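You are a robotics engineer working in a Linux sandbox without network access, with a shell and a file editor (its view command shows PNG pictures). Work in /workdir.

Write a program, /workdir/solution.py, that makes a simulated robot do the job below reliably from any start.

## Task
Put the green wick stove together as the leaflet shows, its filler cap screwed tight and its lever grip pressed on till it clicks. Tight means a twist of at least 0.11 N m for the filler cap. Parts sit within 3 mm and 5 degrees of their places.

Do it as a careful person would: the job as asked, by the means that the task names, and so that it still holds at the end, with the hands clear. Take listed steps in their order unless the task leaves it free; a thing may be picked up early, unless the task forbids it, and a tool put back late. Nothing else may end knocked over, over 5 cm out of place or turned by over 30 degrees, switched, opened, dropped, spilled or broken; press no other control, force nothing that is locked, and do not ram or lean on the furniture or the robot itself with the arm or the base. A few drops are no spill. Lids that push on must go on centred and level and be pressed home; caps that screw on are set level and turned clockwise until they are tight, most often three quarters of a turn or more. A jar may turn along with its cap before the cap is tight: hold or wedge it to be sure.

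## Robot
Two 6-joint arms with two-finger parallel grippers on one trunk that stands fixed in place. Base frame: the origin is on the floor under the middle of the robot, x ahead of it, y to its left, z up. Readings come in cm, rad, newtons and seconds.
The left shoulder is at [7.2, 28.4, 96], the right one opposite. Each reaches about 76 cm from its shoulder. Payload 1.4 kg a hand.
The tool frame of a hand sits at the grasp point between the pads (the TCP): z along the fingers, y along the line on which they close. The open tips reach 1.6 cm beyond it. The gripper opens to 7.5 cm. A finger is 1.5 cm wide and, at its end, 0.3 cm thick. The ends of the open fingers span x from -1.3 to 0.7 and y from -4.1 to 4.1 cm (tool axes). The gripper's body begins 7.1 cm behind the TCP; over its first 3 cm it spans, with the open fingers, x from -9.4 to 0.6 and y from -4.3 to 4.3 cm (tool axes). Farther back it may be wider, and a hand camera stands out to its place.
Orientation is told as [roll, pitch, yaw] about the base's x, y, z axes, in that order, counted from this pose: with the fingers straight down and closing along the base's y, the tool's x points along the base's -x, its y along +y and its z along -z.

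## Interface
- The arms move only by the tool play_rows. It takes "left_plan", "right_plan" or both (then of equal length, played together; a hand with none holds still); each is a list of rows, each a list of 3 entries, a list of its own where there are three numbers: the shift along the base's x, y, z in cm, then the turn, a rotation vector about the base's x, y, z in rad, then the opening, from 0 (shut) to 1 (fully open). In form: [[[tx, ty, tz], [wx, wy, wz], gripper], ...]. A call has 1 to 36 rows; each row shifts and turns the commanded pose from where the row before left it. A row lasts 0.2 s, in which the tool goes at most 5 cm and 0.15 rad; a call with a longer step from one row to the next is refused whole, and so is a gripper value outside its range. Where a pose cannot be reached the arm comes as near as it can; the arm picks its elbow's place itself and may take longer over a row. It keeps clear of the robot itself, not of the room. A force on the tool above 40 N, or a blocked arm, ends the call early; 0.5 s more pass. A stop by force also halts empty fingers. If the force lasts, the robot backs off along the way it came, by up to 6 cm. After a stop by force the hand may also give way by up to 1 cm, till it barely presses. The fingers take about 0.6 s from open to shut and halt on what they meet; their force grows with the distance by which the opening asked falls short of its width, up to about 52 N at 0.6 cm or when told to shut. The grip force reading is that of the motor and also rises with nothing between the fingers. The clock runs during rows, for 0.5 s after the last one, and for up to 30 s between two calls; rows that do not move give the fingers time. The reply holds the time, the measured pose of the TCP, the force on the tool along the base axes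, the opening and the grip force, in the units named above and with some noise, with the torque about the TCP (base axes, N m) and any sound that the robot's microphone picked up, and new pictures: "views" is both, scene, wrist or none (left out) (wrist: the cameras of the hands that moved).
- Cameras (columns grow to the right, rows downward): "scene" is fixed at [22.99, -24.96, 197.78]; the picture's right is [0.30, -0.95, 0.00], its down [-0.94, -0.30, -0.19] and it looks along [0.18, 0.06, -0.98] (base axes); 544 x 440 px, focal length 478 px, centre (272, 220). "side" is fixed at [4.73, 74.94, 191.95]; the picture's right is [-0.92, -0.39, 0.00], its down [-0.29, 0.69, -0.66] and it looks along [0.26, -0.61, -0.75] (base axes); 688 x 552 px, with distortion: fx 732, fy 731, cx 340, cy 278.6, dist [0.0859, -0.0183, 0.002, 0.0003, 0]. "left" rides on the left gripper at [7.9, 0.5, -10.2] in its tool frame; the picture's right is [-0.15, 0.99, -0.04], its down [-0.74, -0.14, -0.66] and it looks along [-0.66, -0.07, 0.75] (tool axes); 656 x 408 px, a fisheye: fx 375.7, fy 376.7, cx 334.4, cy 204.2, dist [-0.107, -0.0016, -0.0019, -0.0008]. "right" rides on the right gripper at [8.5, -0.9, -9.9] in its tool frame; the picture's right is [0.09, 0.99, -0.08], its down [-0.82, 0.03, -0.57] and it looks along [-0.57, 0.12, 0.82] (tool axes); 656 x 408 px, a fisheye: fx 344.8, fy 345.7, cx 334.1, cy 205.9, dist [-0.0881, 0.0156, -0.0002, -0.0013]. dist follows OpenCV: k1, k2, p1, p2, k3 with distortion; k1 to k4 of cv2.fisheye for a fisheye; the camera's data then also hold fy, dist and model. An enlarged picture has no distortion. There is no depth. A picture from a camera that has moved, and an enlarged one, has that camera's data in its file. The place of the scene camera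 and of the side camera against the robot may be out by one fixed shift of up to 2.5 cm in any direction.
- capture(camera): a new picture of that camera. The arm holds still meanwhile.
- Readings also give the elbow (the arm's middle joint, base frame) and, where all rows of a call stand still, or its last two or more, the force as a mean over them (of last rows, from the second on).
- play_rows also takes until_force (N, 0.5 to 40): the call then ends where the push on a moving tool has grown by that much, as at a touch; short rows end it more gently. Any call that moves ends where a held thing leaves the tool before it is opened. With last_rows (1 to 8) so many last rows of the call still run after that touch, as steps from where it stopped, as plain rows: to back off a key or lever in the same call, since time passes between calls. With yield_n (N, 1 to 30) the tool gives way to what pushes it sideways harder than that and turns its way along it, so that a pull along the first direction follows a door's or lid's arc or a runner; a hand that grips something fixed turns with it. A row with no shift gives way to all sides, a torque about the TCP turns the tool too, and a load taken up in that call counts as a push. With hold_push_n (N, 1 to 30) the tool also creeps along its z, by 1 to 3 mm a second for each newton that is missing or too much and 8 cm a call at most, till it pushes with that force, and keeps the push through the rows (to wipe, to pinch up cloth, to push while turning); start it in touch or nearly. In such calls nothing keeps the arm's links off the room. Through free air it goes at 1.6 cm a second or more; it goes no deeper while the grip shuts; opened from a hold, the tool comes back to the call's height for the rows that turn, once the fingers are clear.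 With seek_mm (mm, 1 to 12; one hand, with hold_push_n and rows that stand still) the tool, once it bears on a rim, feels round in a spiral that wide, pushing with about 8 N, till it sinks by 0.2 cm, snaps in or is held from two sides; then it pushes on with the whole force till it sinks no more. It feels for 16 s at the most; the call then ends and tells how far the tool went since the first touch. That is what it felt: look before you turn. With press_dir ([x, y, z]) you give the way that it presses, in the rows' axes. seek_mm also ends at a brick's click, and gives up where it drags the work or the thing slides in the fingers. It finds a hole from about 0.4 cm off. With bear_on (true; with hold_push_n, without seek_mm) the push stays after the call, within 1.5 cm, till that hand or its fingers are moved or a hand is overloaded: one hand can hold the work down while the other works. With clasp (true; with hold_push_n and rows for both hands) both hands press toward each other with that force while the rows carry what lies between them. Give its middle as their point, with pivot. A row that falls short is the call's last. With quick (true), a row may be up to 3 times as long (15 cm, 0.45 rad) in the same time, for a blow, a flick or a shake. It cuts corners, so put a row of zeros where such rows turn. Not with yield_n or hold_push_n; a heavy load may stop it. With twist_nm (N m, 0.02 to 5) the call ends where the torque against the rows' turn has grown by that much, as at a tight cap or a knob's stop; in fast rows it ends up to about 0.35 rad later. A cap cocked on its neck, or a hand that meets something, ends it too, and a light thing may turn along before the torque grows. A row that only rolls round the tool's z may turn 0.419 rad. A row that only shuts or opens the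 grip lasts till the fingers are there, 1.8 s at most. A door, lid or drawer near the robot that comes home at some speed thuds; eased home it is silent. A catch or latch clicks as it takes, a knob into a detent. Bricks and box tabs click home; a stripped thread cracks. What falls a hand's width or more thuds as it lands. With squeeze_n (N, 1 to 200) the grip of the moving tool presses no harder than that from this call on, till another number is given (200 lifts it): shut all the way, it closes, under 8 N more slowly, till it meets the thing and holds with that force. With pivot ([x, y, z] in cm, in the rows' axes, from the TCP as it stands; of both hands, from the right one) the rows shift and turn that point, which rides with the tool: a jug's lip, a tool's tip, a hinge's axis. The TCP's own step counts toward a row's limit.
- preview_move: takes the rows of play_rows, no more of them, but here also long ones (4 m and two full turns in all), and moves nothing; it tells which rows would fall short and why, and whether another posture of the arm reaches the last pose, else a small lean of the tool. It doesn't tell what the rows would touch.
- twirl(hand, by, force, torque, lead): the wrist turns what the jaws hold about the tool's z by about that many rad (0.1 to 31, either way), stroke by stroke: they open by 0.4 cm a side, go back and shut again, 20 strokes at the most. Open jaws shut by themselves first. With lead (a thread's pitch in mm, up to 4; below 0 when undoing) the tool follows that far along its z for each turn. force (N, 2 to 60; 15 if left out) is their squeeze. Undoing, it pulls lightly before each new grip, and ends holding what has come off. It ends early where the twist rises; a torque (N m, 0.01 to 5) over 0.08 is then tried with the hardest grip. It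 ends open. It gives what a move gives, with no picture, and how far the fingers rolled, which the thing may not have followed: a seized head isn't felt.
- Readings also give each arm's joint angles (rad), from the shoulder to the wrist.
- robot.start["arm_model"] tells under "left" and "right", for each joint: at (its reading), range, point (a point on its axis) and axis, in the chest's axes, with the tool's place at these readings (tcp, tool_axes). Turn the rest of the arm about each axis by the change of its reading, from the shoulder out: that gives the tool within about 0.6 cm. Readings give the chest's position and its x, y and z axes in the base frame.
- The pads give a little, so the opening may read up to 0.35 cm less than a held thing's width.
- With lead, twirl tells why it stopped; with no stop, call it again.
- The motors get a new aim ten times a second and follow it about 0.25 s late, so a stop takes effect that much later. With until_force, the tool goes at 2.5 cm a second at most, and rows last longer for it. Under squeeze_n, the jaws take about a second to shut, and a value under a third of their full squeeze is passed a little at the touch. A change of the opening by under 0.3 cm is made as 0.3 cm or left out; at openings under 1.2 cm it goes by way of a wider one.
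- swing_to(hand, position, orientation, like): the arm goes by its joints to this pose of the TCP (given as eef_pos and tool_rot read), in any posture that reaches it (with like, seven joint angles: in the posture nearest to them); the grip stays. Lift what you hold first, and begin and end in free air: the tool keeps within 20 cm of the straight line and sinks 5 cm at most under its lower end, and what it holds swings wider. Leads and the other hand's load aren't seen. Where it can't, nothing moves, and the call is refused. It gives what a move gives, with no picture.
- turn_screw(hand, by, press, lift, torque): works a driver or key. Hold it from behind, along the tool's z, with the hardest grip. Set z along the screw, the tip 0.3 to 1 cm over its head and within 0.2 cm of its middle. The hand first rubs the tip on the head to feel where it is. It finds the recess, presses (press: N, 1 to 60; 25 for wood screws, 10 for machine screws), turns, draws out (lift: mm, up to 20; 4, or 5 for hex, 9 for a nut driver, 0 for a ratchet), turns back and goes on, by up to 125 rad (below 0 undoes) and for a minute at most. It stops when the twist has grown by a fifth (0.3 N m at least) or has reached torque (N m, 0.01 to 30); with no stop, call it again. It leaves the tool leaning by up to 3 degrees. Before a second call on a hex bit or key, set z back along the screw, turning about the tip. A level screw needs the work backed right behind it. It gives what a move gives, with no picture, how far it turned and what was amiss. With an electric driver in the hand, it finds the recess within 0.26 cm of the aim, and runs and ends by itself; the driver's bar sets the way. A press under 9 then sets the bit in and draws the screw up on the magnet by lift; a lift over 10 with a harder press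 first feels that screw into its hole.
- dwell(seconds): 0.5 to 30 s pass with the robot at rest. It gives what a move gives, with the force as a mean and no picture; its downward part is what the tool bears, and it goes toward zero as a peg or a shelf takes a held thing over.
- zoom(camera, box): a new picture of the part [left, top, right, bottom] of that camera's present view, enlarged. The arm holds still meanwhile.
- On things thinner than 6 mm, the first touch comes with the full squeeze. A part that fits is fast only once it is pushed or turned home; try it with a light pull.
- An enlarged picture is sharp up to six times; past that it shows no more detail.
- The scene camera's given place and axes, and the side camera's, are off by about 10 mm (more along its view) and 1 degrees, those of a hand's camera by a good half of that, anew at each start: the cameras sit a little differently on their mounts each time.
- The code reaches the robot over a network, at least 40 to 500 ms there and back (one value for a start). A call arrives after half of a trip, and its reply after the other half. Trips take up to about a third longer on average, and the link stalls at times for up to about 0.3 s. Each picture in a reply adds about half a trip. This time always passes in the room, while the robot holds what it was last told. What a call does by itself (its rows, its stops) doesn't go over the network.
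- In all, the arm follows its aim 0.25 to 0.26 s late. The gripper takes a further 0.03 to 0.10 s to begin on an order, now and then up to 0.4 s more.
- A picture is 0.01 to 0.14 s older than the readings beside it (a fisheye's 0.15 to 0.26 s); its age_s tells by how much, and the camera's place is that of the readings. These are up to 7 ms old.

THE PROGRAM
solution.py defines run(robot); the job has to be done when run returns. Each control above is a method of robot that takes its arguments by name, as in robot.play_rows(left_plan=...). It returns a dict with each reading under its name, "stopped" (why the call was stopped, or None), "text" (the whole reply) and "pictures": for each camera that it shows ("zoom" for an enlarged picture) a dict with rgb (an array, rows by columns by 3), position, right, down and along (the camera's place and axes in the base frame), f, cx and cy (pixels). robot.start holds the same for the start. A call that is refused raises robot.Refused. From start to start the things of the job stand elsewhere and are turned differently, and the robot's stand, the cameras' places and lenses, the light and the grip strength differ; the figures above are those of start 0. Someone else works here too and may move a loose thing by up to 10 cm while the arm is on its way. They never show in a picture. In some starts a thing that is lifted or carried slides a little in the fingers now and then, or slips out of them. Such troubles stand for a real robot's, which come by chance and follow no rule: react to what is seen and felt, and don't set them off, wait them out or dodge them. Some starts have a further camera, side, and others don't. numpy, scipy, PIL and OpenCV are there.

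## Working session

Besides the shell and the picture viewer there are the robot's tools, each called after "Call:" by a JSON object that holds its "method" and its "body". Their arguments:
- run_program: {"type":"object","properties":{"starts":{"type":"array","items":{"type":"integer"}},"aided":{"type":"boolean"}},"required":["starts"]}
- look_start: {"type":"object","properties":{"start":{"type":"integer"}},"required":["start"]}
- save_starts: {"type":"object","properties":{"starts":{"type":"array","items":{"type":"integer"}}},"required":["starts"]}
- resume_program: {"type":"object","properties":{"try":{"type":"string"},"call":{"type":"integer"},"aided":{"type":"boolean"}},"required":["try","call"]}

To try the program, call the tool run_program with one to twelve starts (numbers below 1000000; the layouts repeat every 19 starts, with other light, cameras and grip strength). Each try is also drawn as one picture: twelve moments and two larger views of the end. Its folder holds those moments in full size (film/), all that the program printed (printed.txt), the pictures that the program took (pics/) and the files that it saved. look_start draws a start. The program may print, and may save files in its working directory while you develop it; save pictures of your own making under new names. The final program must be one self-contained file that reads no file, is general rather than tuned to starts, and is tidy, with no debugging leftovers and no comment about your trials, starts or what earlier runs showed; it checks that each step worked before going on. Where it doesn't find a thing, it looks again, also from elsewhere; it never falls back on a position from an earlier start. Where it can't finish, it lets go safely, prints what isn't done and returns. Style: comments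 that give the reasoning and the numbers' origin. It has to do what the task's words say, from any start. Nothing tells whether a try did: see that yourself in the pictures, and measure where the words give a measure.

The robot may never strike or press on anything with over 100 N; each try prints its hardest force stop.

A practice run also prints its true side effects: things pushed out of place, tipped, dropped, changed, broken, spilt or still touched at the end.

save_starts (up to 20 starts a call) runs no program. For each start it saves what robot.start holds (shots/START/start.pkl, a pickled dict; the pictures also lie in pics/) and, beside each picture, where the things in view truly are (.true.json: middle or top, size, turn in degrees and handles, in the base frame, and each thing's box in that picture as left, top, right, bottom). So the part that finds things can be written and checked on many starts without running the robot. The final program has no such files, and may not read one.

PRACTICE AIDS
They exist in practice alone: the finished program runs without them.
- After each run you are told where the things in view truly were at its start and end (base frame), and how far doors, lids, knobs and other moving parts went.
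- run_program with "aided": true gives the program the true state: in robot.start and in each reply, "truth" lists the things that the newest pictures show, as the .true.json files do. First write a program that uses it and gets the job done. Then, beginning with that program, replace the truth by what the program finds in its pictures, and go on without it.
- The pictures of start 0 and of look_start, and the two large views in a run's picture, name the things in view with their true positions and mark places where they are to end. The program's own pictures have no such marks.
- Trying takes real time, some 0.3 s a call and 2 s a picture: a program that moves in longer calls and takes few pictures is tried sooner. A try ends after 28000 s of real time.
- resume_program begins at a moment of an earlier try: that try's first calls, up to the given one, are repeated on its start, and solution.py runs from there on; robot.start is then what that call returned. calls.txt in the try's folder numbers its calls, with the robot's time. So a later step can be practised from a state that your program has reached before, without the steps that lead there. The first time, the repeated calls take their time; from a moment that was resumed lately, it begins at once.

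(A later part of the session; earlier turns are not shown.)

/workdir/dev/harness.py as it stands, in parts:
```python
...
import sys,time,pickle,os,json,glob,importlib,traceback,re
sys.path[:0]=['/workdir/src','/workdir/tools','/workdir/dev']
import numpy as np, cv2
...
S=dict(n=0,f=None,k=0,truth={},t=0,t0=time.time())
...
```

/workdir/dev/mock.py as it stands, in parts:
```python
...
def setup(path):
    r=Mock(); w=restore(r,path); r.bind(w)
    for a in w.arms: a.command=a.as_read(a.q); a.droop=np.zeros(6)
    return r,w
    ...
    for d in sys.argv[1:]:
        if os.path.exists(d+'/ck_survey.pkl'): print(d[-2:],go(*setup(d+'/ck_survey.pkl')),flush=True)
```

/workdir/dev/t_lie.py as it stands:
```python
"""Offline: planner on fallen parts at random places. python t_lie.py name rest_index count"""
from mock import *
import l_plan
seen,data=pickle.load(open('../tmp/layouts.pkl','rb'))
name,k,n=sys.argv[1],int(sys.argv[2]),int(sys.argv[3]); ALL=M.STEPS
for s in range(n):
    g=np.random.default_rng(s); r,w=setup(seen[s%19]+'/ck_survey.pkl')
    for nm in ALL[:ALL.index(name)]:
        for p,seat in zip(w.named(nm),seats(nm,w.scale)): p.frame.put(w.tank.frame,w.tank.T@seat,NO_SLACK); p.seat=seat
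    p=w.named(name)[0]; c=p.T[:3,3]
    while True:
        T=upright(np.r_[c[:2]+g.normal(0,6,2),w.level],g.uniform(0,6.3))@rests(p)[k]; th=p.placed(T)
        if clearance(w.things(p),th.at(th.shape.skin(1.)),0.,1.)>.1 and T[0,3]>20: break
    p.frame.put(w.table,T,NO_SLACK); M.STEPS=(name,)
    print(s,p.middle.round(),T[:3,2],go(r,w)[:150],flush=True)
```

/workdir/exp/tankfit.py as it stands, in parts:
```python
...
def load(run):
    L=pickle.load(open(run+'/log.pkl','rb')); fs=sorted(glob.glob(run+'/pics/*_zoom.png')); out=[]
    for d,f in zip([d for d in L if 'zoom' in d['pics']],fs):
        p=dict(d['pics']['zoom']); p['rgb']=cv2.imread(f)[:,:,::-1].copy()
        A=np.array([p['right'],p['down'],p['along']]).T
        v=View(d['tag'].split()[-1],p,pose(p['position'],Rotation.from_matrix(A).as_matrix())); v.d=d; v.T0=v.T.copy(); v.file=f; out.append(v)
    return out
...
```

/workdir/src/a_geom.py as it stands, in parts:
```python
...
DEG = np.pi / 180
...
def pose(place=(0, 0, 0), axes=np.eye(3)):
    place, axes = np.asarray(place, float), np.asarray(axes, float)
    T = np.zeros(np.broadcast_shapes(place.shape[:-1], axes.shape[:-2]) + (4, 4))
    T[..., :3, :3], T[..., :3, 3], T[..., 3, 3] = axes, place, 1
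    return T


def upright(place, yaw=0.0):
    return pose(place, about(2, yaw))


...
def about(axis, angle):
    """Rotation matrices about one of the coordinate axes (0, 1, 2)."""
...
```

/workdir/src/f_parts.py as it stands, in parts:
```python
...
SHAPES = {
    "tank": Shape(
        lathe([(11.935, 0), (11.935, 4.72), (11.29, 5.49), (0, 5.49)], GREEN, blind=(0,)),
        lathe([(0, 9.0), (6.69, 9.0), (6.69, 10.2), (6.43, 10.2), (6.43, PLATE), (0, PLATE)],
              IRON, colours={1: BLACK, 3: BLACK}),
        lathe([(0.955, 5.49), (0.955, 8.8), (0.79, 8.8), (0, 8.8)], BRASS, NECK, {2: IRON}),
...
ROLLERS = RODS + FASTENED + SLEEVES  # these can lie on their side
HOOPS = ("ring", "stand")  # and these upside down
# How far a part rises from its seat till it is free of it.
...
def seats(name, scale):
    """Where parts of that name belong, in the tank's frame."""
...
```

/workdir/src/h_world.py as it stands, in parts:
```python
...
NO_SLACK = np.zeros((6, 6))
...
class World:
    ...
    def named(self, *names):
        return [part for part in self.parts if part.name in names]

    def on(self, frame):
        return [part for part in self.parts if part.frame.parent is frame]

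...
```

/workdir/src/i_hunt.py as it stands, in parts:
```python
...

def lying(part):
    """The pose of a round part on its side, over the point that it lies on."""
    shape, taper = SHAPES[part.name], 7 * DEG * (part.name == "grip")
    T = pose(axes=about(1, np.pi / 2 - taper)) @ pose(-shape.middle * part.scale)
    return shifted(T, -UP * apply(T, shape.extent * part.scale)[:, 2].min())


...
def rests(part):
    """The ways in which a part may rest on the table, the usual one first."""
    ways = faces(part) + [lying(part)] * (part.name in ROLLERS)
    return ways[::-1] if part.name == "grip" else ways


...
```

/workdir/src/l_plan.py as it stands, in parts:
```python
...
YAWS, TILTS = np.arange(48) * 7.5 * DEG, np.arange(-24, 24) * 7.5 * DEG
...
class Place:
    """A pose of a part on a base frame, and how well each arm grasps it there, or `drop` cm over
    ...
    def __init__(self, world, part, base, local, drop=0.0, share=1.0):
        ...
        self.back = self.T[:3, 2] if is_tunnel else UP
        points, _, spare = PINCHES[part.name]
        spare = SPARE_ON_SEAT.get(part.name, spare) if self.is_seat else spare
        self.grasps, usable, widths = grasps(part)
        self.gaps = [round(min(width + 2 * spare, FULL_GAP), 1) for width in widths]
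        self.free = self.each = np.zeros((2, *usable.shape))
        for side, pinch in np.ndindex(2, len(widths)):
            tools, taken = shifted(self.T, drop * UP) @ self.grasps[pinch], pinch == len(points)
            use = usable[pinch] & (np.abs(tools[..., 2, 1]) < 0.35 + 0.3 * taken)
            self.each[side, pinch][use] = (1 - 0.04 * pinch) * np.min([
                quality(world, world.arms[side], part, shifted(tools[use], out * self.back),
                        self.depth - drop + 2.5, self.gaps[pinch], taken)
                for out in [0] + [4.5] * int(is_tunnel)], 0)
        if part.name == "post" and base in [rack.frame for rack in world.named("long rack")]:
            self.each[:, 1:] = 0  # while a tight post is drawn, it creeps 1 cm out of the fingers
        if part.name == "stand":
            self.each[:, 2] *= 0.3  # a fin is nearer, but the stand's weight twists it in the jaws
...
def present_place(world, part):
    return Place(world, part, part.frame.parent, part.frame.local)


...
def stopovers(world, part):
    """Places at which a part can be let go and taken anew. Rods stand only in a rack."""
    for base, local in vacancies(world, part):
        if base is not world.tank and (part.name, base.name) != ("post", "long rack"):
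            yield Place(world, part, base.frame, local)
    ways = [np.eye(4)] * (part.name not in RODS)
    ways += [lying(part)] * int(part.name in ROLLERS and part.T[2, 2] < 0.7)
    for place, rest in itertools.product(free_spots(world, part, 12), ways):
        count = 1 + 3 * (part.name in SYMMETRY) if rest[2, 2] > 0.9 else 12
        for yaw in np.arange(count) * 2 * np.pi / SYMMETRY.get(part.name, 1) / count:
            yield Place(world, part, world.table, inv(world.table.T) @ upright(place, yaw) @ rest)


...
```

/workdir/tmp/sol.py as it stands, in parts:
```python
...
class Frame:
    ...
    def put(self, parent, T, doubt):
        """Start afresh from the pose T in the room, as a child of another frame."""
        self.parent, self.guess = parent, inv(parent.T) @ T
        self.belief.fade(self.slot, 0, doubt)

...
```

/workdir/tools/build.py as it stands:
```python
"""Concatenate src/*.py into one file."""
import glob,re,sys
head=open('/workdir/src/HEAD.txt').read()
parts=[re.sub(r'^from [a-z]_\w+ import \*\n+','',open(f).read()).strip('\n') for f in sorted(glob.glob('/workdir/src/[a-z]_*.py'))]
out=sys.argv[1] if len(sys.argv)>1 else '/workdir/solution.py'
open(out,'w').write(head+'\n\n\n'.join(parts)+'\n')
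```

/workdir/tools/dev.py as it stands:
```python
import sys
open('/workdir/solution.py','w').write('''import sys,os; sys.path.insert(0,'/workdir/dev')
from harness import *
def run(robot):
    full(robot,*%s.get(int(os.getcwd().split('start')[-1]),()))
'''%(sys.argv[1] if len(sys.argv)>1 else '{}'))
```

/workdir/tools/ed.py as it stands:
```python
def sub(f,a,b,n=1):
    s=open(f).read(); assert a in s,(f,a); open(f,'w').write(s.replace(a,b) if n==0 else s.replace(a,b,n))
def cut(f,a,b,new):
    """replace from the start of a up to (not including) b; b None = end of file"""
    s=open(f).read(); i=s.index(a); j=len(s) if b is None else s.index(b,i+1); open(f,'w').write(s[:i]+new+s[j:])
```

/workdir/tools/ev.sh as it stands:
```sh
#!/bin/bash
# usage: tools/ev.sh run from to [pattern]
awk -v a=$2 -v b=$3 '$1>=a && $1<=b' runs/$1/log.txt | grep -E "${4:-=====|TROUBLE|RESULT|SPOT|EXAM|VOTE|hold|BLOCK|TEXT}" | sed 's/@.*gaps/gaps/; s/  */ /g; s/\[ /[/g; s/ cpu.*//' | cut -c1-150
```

```bash
cd /workdir && python - <<'E'
import sys; sys.path.insert(0,'tools')
from ed import *
sub('src/l_plan.py','''< 0.35 + 0.3 * taken)''','''< 0.35 + 0.3 * taken + is_tunnel)''')
sub('src/i_hunt.py','''def lying(part):
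    """The pose of a round part on its side, over the point that it lies on."""
    shape, taper = SHAPES[part.name], 7 * DEG * (part.name == "grip")
    T = pose(axes=about(1, np.pi / 2 - taper))''','''def lying(part, dip=0.0):
    """The pose of a round part on its side, over the point that it lies on."""
    shape, taper = SHAPES[part.name], 7 * DEG * (part.name == "grip")
    T = pose(axes=about(1, np.pi / 2 - taper + dip))''')
sub('src/l_plan.py','''    ways += [lying(part)] * int(part.name in ROLLERS and part.T[2, 2] < 0.7)
''','''    # No hand turns a grip from its head to its side on the table, but from half way it falls.
    dip = 40 * DEG * (part.T[2, 2] < -0.9)
    ways += [lying(part, dip)] * int(part.name in ROLLERS and part.T[2, 2] < 0.7)
''')
E
cd dev; sed -i 's/M.STEPS=(name,)/M.STEPS=(name,); M.PATIENCE=3/' t_lie.py; (OMP_NUM_THREADS=1 timeout 560 python t_lie.py "wide sleeve" 1 14 > /tmp/s1.txt 2>&1 &  OMP_NUM_THREADS=1 timeout 560 python t_lie.py grip 1 10 > /tmp/s2.txt 2>&1; wait); cat /tmp/s1.txt /tmp/s2.txt | grep -v "^The" | cut -c1-130
```

```text
0 [ 59. -40.  79.] [0.97 0.26 0.  ] 10s 218rows wid:r/0.26
1 [ 30. -26.  78.] [0.62 0.79 0.  ] 2s 244rows 
2 [ 31. -42.  79.] [ 0.41 -0.91  0.  ] 1s 242rows 
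3 [ 65. -35.  79.] [-0.99 -0.11  0.  ] 9s 229rows wid:r/0.40
4 [ 46. -33.  79.] [ 0.99 -0.13  0.  ] 0s 244rows wid:l/0.59
5 [ 30. -18.  78.] [-0.99 -0.1   0.  ] 3s 230rows 
6 [ 73. -27.  78.] [-0.68  0.73  0.  ] 16s 300rows wid:r/0.23
7 [ 50. -43.  78.] [ 0.17 -0.98  0.  ] 1s 221rows 
8 [ 42. -57.  79.] [-0.42  0.91  0.  ] 13s 298rows shi:r>/0.20 wid:r/0.58
9 [ 40. -31.  78.] [-0.79 -0.61  0.  ] 8s 232rows wid:r/0.31
10 [ 28. -38.  79.] [ 0.49 -0.87  0.  ] 1s 233rows 
11 [ 41. -31.  78.] [ 0.91 -0.42  0.  ] 2s 258rows 
12 [ 53. -35.  79.] [0.37 0.93 0.  ] 0s 222rows 
13 [ 34. -24.  79.] [ 0.4  -0.92  0.  ] 1s 214rows 
0 [ 48. -31.  76.] [ 0.  0. -1.] 18s 227rows !grip: no hand can get the grip to a place! !Stopped: the grip can't be put in. Not d
1 [ 41. -27.  75.] [ 0.  0. -1.] 23s 197rows !grip: no hand can get the grip to a place! !Stopped: the grip can't be put in. Not d
2 [ 22. -30.  76.] [-0.  0. -1.] 12s 32rows !grip: no hand can get the grip to a place! !Stopped: the grip can't be put in. Not do
3 [ 38. -29.  76.] [ 0. -0. -1.] 16s 183rows !grip: no hand can get the grip to a place! !Stopped: the grip can't be put in. Not d
4 [33. -6. 75.] [ 0. -0. -1.] 16s 518rows nar:l>/0.11 nar:l>/1.09 !grip: no hand can get the grip to a place! !Stopped: the grip c
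5 [31.  7. 75.] [-0. -0. -1.] 21s 278rows nar:l>/0.11 nar:l>/1.10 !grip: no hand can get the grip to a place! !Stopped: the grip c
6 [ 46. -21.  75.] [-0.  0. -1.] 8s 32rows !grip: no hand can get the grip to a place! !Stopped: the grip can't be put in. Not don
7 [33. 21. 75.] [ 0. -0. -1.] 10s 32rows !grip: no hand can get the grip to a place! !Stopped: the grip can't be put in. Not done:
8 [ 27. -40.  75.] [-0.  0. -1.] 11s 32rows !grip: no hand can get the grip to a place! !Stopped: the grip can't be put in. Not do
9 [69. -6. 75.] [-0. -0. -1.] 12s 180rows !grip: no hand can get the grip to a place! !Stopped: the grip can't be put in. Not done
```

```bash
cd /workdir/dev && cat > /tmp/d.py <<'E'
import sys; sys.path.insert(0,'/workdir/dev')
from mock import *
seen,data=pickle.load(open('../tmp/layouts.pkl','rb'))
r,w=setup(seen[7]+'/ck_survey.pkl'); p=w.named('grip')[0]
p.frame.put(w.table,upright(np.r_[33,21,w.level],0)@rests(p)[1],NO_SLACK)
def show(n,S): 
    s=S.max((0,3)); print(n,{int(round(TILTS[k]/DEG)):round(float(s[0,k]),2) for k in range(48) if s[0,k]>0},s[1,:2])
show('src',present_place(w,p).serves)
st=list(stopovers(w,p))
show('lean',np.max([s.serves for s in st if s.T[2,2]<.5],0)); show('up',np.max([s.serves for s in st if s.T[2,2]>.5],0))
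show('seat',Place(w,p,w.tank.frame,seats('grip',w.scale)[0]).serves)
p.frame.put(w.table,upright(np.r_[33,21,w.level],0)@rests(p)[0],NO_SLACK)
show('lie',np.max([s.serves for s in stopovers(w,p) if s.T[2,2]<.5],0))
E
python /tmp/d.py
```

```text
src {-180: 1.1, -172: 1.09, -165: 1.07, -158: 1.06, -150: 1.05, -142: 1.01, -135: 0.53, 150: 0.88, 158: 1.04, 165: 1.07, 172: 1.09} [0. 0.]
lean {-158: 0.57, -150: 1.01, -142: 1.04, -135: 1.08, -128: 1.09, -120: 1.09, -112: 1.08, -105: 1.07, -98: 1.06, -90: 1.04, -82: 0.99, 90: 0.71, 98: 1.02, 105: 1.04, 112: 1.08, 120: 1.09, 128: 1.09, 135: 1.08, 142: 1.07, 150: 1.05, 158: 1.04, 165: 0.98} [0. 0.]
up {-38: 0.5, -30: 1.01, -22: 1.05, -15: 1.07, -7: 1.09, 0: 1.1, 7: 1.09, 15: 1.07, 22: 1.06, 30: 1.05, 38: 1.03, 45: 0.83} [0. 0.]
seat {-60: 0.94, -52: 0.96, -45: 0.97, -38: 0.97, -30: 0.98, -22: 0.99, -15: 0.92, -7: 0.71, 15: 0.53, 22: 1.05, 30: 1.03, 38: 1.02, 45: 1.01, 52: 1.0, 60: 0.99, 68: 0.93} [0. 0.]
lie {-112: 0.87, -105: 1.02, -98: 1.07, -90: 1.09, -82: 1.1, -75: 1.09, -68: 1.07, -60: 1.06, -52: 1.05, -45: 1.01, -38: 0.42, 52: 0.79, 60: 1.02, 68: 1.06, 75: 1.09, 82: 1.1, 90: 1.09, 98: 1.07, 105: 1.06, 112: 1.05, 120: 1.02, 128: 0.55} [0.76 0.76]
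```

```bash
cd /workdir && python - <<'E'
import sys; sys.path.insert(0,'tools')
from ed import *
cut('src/l_plan.py','    # No hand turns a grip','    for place, rest in itertools','''    ways += [lying(part)] * int(part.name in ROLLERS and part.T[2, 2] < 0.7)
    # A hand can't turn the grip all the way from its head onto its side, but from there it falls.
    ways += [lying(part, 35 * DEG)] * int(part.name == "grip" and part.T[2, 2] < -0.9)
''')
E
cd dev; (OMP_NUM_THREADS=1 timeout 560 python t_lie.py "shield" 1 14 > /tmp/s1.txt 2>&1 &  OMP_NUM_THREADS=1 timeout 560 python t_lie.py grip 1 10 > /tmp/s2.txt 2>&1; wait); cat /tmp/s1.txt /tmp/s2.txt | grep -v "^The" | cut -c1-130
```

```text
0 [ 30. -43.  80.] [0.97 0.26 0.  ] 1s 233rows 
1 [ 55. -33.  79.] [0.62 0.79 0.  ] 1s 222rows shi:r/0.56
2 [ 52. -47.  81.] [ 0.41 -0.91  0.  ] 2s 224rows 
3 [ 28. -42.  80.] [-0.92  0.4   0.  ] 15s 232rows shi:r/0.30
4 [ 67. -37.  80.] [ 0.99 -0.13  0.  ] 11s 232rows shi:r/0.49
5 [68. -4. 79.] [-0.75  0.66  0.  ] 48s 188rows !shield: no hand can get the shield to a place! !Stopped: the shield can't be put 
6 [ 48. -31.  79.] [-0.49  0.87  0.  ] 2s 237rows shi:r/0.57
7 [ 31. -41.  79.] [ 0.17 -0.98  0.  ] 2s 246rows shi:r/0.59
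8 [ 32. -41.  80.] [0.78 0.62 0.  ] 1s 211rows shi:r/0.57
9 [ 66. -26.  79.] [-0.79 -0.61  0.  ] 1s 221rows shi:r/0.52
10 [ 54. -38.  80.] [ 0.49 -0.87  0.  ] 2s 221rows shi:r/0.54
11 [ 70. -27.  79.] [-0.8 -0.6  0. ] 1s 227rows shi:r/0.59
12 [ 32. -32.  80.] [0.37 0.93 0.  ] 1s 216rows shi:r/0.55
13 [ 61. -25.  80.] [ 0.85 -0.52  0.  ] 1s 230rows shi:r/0.55
0 [ 48. -31.  76.] [ 0.  0. -1.] 12s 343rows gri:r>/0.43 gri:r>/0.65
1 [ 41. -27.  75.] [ 0.  0. -1.] 14s 426rows gri:r>/0.23 gri:r>/0.53
2 [ 22. -30.  76.] [-0.  0. -1.] 14s 406rows gri:l>/0.29 gri:l>/0.64
3 [ 38. -29.  76.] [ 0. -0. -1.] 10s 369rows gri:r>/0.43 gri:r>/0.64
4 [33. -6. 75.] [ 0. -0. -1.] 8s 356rows gri:r>/0.43 gri:r>/0.63
5 [31.  7. 75.] [-0. -0. -1.] 8s 420rows gri:l>/0.44 gri:r>/0.65
6 [ 46. -21.  75.] [-0.  0. -1.] 6s 379rows gri:r>/0.44 gri:r>/0.64
7 [33. 21. 75.] [ 0. -0. -1.] 9s 393rows gri:l>/0.44 gri:r>/0.65
8 [ 27. -40.  75.] [-0.  0. -1.] 11s 376rows gri:r>/0.43 gri:r>/0.63
9 [69. -6. 75.] [-0. -0. -1.] 19s 196rows !grip: no hand can get the grip to a place! !Stopped: the grip can't be put in. Not done
```

```bash
cd /workdir && for s in 53 54 41; do ls runs/042_start$s | grep -E '^ck_[0-9]' | sort -V | tr '\n' ' '; echo; done; head -3 runs/042_start53/log.txt | cut -c1-100
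```

```text
ck_81.pkl ck_111.pkl ck_143.pkl ck_179.pkl ck_205.pkl ck_263.pkl ck_293.pkl ck_337.pkl ck_397.pkl ck_449.pkl ck_575.pkl ck_598.pkl ck_722.pkl 
ck_84.pkl ck_103.pkl ck_148.pkl ck_179.pkl ck_210.pkl ck_263.pkl ck_293.pkl ck_324.pkl ck_347.pkl ck_372.pkl ck_397.pkl ck_430.pkl ck_465.pkl ck_500.pkl 
ck_80.pkl ck_111.pkl ck_212.pkl ck_358.pkl ck_363.pkl ck_368.pkl ck_373.pkl ck_378.pkl 
14 SPOT scene tank 0.96 [ 48.3  -22.89  74.  ] up 1.0
15  see#1 scene tank True sup 0.96 n600 sh0.74 step [-0.12 -0.    1.37] [-0.14 -1.34 -0.02] sw 0.002
16  see#2 scene tank True sup 0.97 n600 sh0.76 step [0. 0. 0.] [ 0.   -0.02  0.  ] sw -0.004 
```

```bash
cd /workdir; python tools/dev.py '{53:("042_start53/ck_293.pkl",("wide sleeve","shield"),("drops",3,"shield")),54:("042_start54/ck_324.pkl",("wide sleeve","shield"),("drops",4,"shield")),41:("042_start41/ck_111.pkl",("grip",))}'
```

```text
(no output)
```

Call:
{"method": "resume_program", "body": {"try": "042_start53", "call": 293}}

```text
start 53: the program ran to its end; ended at 809 s after 204 calls; force stops 0; side effects: none; picture: runs/044_start53/film.png
truly, at the start (base frame, cm): stove tank middle [42.7, -21.0, 79.5], turned -87.0 degrees; stove wick middle [27.9, 1.8, 80.5], turned -127.0 degrees; stove wick middle [26.9, -1.6, 80.5], turned -59.0 degrees; stove wick middle [25.9, -5.0, 80.5], turned -141.0 degrees; stove wick middle [24.9, -8.5, 80.5], turned 178.0 degrees; stove wick middle [31.7, 0.7, 80.5], turned 92.0 degrees; stove wick middle [30.7, -2.7, 80.5], turned -58.0 degrees; stove wick middle [29.7, -6.2, 80.5], turned -92.0 degrees; stove wick middle [28.7, -9.6, 80.5], turned 53.0 degrees; narrow burner sleeve middle [31.0, 11.3, 78.4], turned -89.0 degrees; wide burner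 sleeve middle [48.9, -50.6, 78.9], turned -157.0 degrees; heat shield middle [22.1, -47.5, 79.4], turned -65.0 degrees; flame spreader middle [31.7, 23.2, 75.9], turned 107.0 degrees; stove post middle [26.0, -61.0, 82.2], turned -91.0 degrees; stove post middle [24.9, -65.3, 82.2], turned 147.0 degrees; stove post middle [23.9, -69.7, 82.2], turned 125.0 degrees
truly, at the end (base frame, cm): stove tank middle [42.7, -21.0, 79.5], turned -87.0 degrees; stove wick middle [27.9, 1.8, 80.5], turned -127.0 degrees; stove wick middle [26.9, -1.6, 80.5], turned -59.0 degrees; stove wick middle [25.9, -5.0, 80.5], turned -141.0 degrees; stove wick middle [24.9, -8.5, 80.5], turned 178.0 degrees; stove wick middle [31.7, 0.7, 80.5], turned 92.0 degrees; stove wick middle [30.7, -2.7, 80.5], turned -58.0 degrees; stove wick middle [29.7, -6.2, 80.5], turned -92.0 degrees; stove wick middle [28.7, -9.6, 80.5], turned 53.0 degrees; narrow burner sleeve middle [42.9, -22.5, 87.8], turned -142.0 degrees; wide burner sleeve middle [42.9, -22.6, 88.3], turned 76.0 degrees; heat shield middle [42.8, -22.5, 88.8], turned -101.0 degrees; flame spreader middle [42.8, -22.6, 92.5], turned 84.0 degrees; stove post middle [26.0, -61.0, 82.2], turned -91.0 degrees; stove post middle [24.9, -65.3, 82.2], turned 147.0 degrees; stove post middle [23.9, -69.7, 82.2], turned 125.0 degrees
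shield: dropped on purpose
The stove is put together, with no part off by over 32% of the limits.
```

Call:
{"method": "resume_program", "body": {"try": "042_start54", "call": 324}}

```text
start 54: the program ran to its end; ended at 1598 s after 395 calls; force stops 0; side effects: none; picture: runs/045_start54/film.png
truly, at the start (base frame, cm): stove tank middle [46.6, 13.3, 79.3], turned -90.0 degrees; stove wick middle [28.0, -27.2, 80.3], turned -167.0 degrees; stove wick middle [29.7, -24.1, 80.3], turned -109.0 degrees; stove wick middle [31.3, -20.9, 80.3], turned -64.0 degrees; stove wick middle [33.0, -17.7, 80.3], turned 161.0 degrees; stove wick middle [24.5, -25.4, 80.3], turned -23.0 degrees; stove wick middle [26.1, -22.2, 80.3], turned 23.0 degrees; stove wick middle [27.8, -19.0, 80.3], turned 97.0 degrees; stove wick middle [29.5, -15.8, 80.3], turned 91.0 degrees; narrow burner sleeve middle [39.0, 61.5, 78.2], turned -169.0 degrees; wide burner sleeve middle [27.1, -0.2, 78.7], turned -164.0 degrees; heat shield middle [54.1, -8.6, 79.2], turned -10.0 degrees; flame spreader middle [26.8, 50.0, 75.7], turned -90.0 degrees; stove post middle [29.5, 28.9, 82.1], turned -153.0 degrees; stove post middle [29.8, 33.4, 82.1], turned -113.0 degrees; stove post middle [30.1, 37.9, 82.1], turned -4.0 degrees
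truly, at the end (base frame, cm): stove tank middle [46.6, 13.3, 79.3], turned -90.0 degrees; stove wick middle [28.0, -27.2, 80.3], turned -167.0 degrees; stove wick middle [29.7, -24.1, 80.3], turned -109.0 degrees; stove wick middle [31.3, -20.9, 80.3], turned -64.0 degrees; stove wick middle [33.0, -17.7, 80.3], turned 161.0 degrees; stove wick middle [24.5, -25.4, 80.3], turned -23.0 degrees; stove wick middle [26.1, -22.2, 80.3], turned 23.0 degrees; stove wick middle [27.8, -19.0, 80.3], turned 97.0 degrees; stove wick middle [29.5, -15.8, 80.3], turned 91.0 degrees; narrow burner sleeve middle [46.7, 11.8, 87.7], turned 167.0 degrees; wide burner sleeve middle [46.6, 11.8, 88.2], turned -93.0 degrees; heat shield middle [98.5, -6.7, 80.3], turned -1.0 degrees; flame spreader middle [46.6, 11.7, 92.3], turned -92.0 degrees; stove post middle [29.5, 28.9, 82.1], turned -153.0 degrees; stove post middle [29.8, 33.4, 82.1], turned -113.0 degrees; stove post middle [30.1, 37.9, 82.1], turned -4.0 degrees
shield: dropped on purpose
shield: the shield is nowhere to be seen
shield: the shield is nowhere to be seen
shield: the shield is nowhere to be seen
shield: the shield is nowhere to be seen
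shield: the shield is nowhere to be seen
shield: the shield is nowhere to be seen
shield: the shield is nowhere to be seen
Stopped: the shield can't be put in. Not done: shield.
```

Call:
{"method": "resume_program", "body": {"try": "042_start41", "call": 111}}

```text
start 41: the program ran to its end; ended at 582 s after 208 calls; force stops 0; side effects: none; picture: runs/046_start41/film.png
truly, at the start (base frame, cm): stove tank middle [45.9, -13.9, 79.2], turned -76.0 degrees; stove wick middle [24.4, 9.4, 80.2], turned 113.0 degrees; stove wick middle [24.9, 6.0, 80.2], turned 34.0 degrees; stove wick middle [29.2, 3.0, 80.2], turned 54.0 degrees; stove wick middle [25.8, -0.9, 80.2], turned 153.0 degrees; stove wick middle [28.3, 9.9, 80.2], turned 54.0 degrees; stove wick middle [35.1, -53.7, 80.2], turned -69.0 degrees; stove wick middle [34.2, -58.0, 80.2], turned 108.0 degrees; stove wick middle [28.7, 6.5, 80.2], turned 121.0 degrees; narrow burner sleeve middle [31.1, 28.9, 78.1], turned 67.0 degrees; wide burner sleeve middle [44.7, -36.3, 78.6], turned -91.0 degrees; heat shield middle [31.2, -39.4, 79.1], turned -167.0 degrees; flame spreader middle [24.1, -29.7, 75.7], turned 147.0 degrees; stove post middle [29.7, -0.4, 81.8], turned -94.0 degrees; stove post middle [25.4, 2.5, 81.8], turned -96.0 degrees; stove post middle [36.0, -49.5, 81.8], turned 152.0 degrees
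truly, at the end (base frame, cm): stove tank middle [45.9, -13.9, 79.2], turned -76.0 degrees; stove wick middle [24.4, 9.4, 80.2], turned 113.0 degrees; stove wick middle [24.9, 6.0, 80.2], turned 34.0 degrees; stove wick middle [29.2, 3.0, 80.2], turned 54.0 degrees; stove wick middle [25.8, -0.9, 80.2], turned 153.0 degrees; stove wick middle [28.3, 9.9, 80.2], turned 54.0 degrees; stove wick middle [35.1, -53.7, 80.2], turned -69.0 degrees; stove wick middle [34.2, -58.0, 80.2], turned 108.0 degrees; stove wick middle [28.7, 6.5, 80.2], turned 121.0 degrees; narrow burner sleeve middle [31.1, 28.9, 78.1], turned 67.0 degrees; wide burner sleeve middle [44.7, -36.3, 78.6], turned -91.0 degrees; heat shield middle [26.7, -40.7, 79.1], turned -167.0 degrees; flame spreader middle [24.1, -29.7, 75.7], turned 147.0 degrees; stove post middle [29.7, -0.4, 81.8], turned -94.0 degrees; stove post middle [25.4, 2.5, 81.8], turned -96.0 degrees; stove post middle [36.0, -49.5, 81.8], turned 152.0 degrees
grip: the shield isn't where it was
grip: the grip isn't where it was
The grip has clicked at 18 N.
The stove is put together, with no part off by over 5% of the limits.
```

```bash
cd /workdir && tools/ev.sh 044_start53 0 400 "=====|TROUBLE|RESULT|EXAM|hold|BLOCK|TEXT|DROP"; echo; tools/ev.sh 045_start54 0 140 "=====|TROUBLE|RESULT|EXAM|hold|BLOCK|TEXT|DROP"; echo; tools/ev.sh 046_start41 0 400 "=====|TROUBLE|RESULT|EXAM|hold|BLOCK|TEXT|SPOT"
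```

```text
18 EXAMINE wide sleeve 0.37 [45.63 -57. 79.43] z [0.39 0.92 0. ]
38 EXAMINE wide sleeve 0.48 [45.55 -56.98 79.44] z [0.39 0.92 0. ]
38 ===== wide sleeve right q 0.74 pinch 1 tilt 60 [45.55 -56.98 79.44] [43.86 -22.17 83.88] SEAT
55 hold wide sleeve 0.4
96 RESULT wide sleeve 0.26 [0.03 -0.06 0.06] [0.02 -0.17 0. ]
97 ===== shield right q 0.71 pinch 0 tilt 45 [23.27 -47.24 74.53] [43.87 -22.17 83.89] SEAT
111 hold shield 0.31
114 DROP shield [27.1 -44.82 87.07]
116 TROUBLE dropped on purpose gaps [7.5, 0.0]
140 EXAMINE shield 0.91 [24.94 -43.14 74.53] z [0. 0. 1.]
140 ===== shield right q 0.70 pinch 0 tilt 38 [24.94 -43.14 74.53] [43.87 -22.17 83.9 ] SEAT
153 hold shield 0.19
198 RESULT shield 0.32 [0.08 -0.01 0.06] [0.12 0.1 -0. ]

17 EXAMINE wide sleeve 0.78 [27.64 9.24 79.5 ] z [-0.33 0.94 -0. ]
17 ===== wide sleeve right q 0.43 pinch 1 tilt 45 [27.64 9.24 79.5 ] [46.35 11.86 83.94] SEAT
37 hold wide sleeve 0.34
83 RESULT wide sleeve 0.34 [0.09 -0.03 0.09] [-0.24 -0.07 0. ]
84 ===== shield left q 0.83 pinch 0 tilt 45 [53.83 -8.43 74.51] [46.35 11.86 83.92] SEAT
98 hold shield 0.26
101 DROP shield [47.83 -1.38 101.21]
102 TEXT play_rows None heard: thud
103 TROUBLE dropped on purpose gaps [0.0, 1.63]

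11 SPOT scene grip 0.88 [28.99 -7.8 77.09] up -1.0
17 EXAMINE grip 0.63 [29. -7.79 77.07] z [0. -0. -1.]
17 ===== grip left q 0.43 pinch 0 tilt 158 [29. -7.79 77.07] [29.6 -7.97 76.4 ] stop
26 TROUBLE the shield isn't where it was gaps [3.3, 7.5]
44 SPOT scene shield 0.82 [25.9 -40.68 74.39] up 1.0
50 EXAMINE shield 0.65 [25.96 -40.78 74.41] z [0. -0. 1.]
50 ===== grip left q 0.43 pinch 0 tilt 158 [29. -7.79 77.07] [53.9 31.03 76.4 ] stop
67 hold grip 1.91
99 TROUBLE the grip isn't where it was gaps [3.32, 7.5]
115 SPOT scene grip 0.00 [0. 0. 0.] up 1.0
124 SPOT side grip 0.00 [0. 0. 0.] up 1.0
133 SPOT scene grip 0.00 [0. 0. 0.] up 1.0
142 SPOT side grip 0.00 [0. 0. 0.] up 1.0
145 SPOT left grip 0.79 [53.31 31.78 75.2 ] up 0.1
150 EXAMINE grip 1.14 [53.79 31.47 75.24] z [0.48 -0.87 0.09]
150 ===== grip left q 0.81 pinch 0 tilt 68 [53.79 31.47 75.24] [42.12 -2.95 81.1 ] SEAT
169 hold grip 1.94
193 TEXT play_rows None heard: snap
202 RESULT grip 0.05 [-0.02 -0. -0. ] [-0.03 0.17 -0. ]
```

```bash
cd /workdir && python - <<'E'
import sys; sys.path.insert(0,'tools')
from ed import *
sub('src/f_parts.py','HOOPS = ("ring", "stand")  # and these upside down','HOOPS = ("ring", "stand")')
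E
cd dev && timeout 300 python mock.py ../runs/034_start85 ../runs/034_start76 2>&1 | grep -v "^The" | tail -5; cd .. && python tools/build.py && awk 'length>100{print FILENAME": "FNR": "length}' solution.py; cp solution.py old/built/sol_047.py; diff old/built/sol_043.py solution.py
```

```text
85 35s 2472rows shi:r>/0.08 shi:r>/0.89 gri:r>/0.29 shi:r/0.49 sta:l/0.38
76 20s 2252rows gri:r/0.59 sta:r/0.49
795c795
< HOOPS = ("ring", "stand")  # and these upside down
---
> HOOPS = ("ring", "stand")
1262c1262
< def lying(part):
---
> def lying(part, dip=0.0):
1265c1265
<     T = pose(axes=about(1, np.pi / 2 - taper)) @ pose(-shape.middle * part.scale)
---
>     T = pose(axes=about(1, np.pi / 2 - taper + dip)) @ pose(-shape.middle * part.scale)
1272c1272
<     return [np.eye(4)] + [overturned] * (part.name in HOOPS)
---
>     return [np.eye(4)] + [overturned] * (part.name in (*HOOPS, "grip"))
1930c1930,1931
<     it. `depth` is how far the part has to rise to be free."""
---
>     it. `depth` is how far the part has to rise to be free, and `back` the way that frees the open
>     hand: up, but for a finger in a sleeve that lies."""
1937a1939,1940
>         is_tunnel = part.name in SLEEVES[1:] and self.T[2, 2] < 0.5
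>         self.back = self.T[:3, 2] if is_tunnel else UP
1945,1948c1948,1952
<             use = usable[pinch] & (np.abs(tools[..., 2, 1]) < 0.35 + 0.3 * taken)
<             self.each[side, pinch][use] = (1 - 0.04 * pinch) * quality(
<                 world, world.arms[side], part, tools[use], self.depth - drop + 2.5,
<                 self.gaps[pinch], taken)
---
>             use = usable[pinch] & (np.abs(tools[..., 2, 1]) < 0.35 + 0.3 * taken + is_tunnel)
>             self.each[side, pinch][use] = (1 - 0.04 * pinch) * np.min([
>                 quality(world, world.arms[side], part, shifted(tools[use], out * self.back),
>                         self.depth - drop + 2.5, self.gaps[pinch], taken)
>                 for out in [0] + [4.5] * int(is_tunnel)], 0)
1994,1995c1998,1999
<     """Its present place. Of a rod that lies, the other end may be the top as well, and a short
<     part that lies swivels into jaws that are somewhat askew."""
---
>     """Its present place. Of a rod or sleeve that lies, the other end may be the top as well, and
>     a short part that lies swivels into jaws that are somewhat askew."""
1998,1999c2002
<         turns = [np.pi] if part.name in RODS else [0.35, -0.35] * (part.name in FASTENED)
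<         for turn in turns:
---
>         for turn in [0.35, -0.35] if part.name in FASTENED else [np.pi] * (part.name in ROLLERS):
2036a2040,2041
>     # A hand can't turn the grip all the way from its head onto its side, but from there it falls.
>     ways += [lying(part, 35 * DEG)] * int(part.name == "grip" and part.T[2, 2] < -0.9)
2286c2291
<     come_down(world, arm, shifted(planned, 4.5 * UP))
---
>     come_down(world, arm, shifted(planned, 4.5 * source.back))
2294c2299,2300
<     reach(arm, shifted(tool, max(world.level + 0.1 - lowest(arm, tool), 0) * UP), 2.8)
---
>     tool = shifted(tool, max(world.level + 0.1 - lowest(arm, tool), 0) * UP)
>     reach(arm, tool, 2.8, source.back)
2495c2501
<         self.arm.slide(shifted(self.arm.T, 4.5 * UP))
---
>         self.arm.slide(shifted(self.arm.T, 4.5 * target.back))
```

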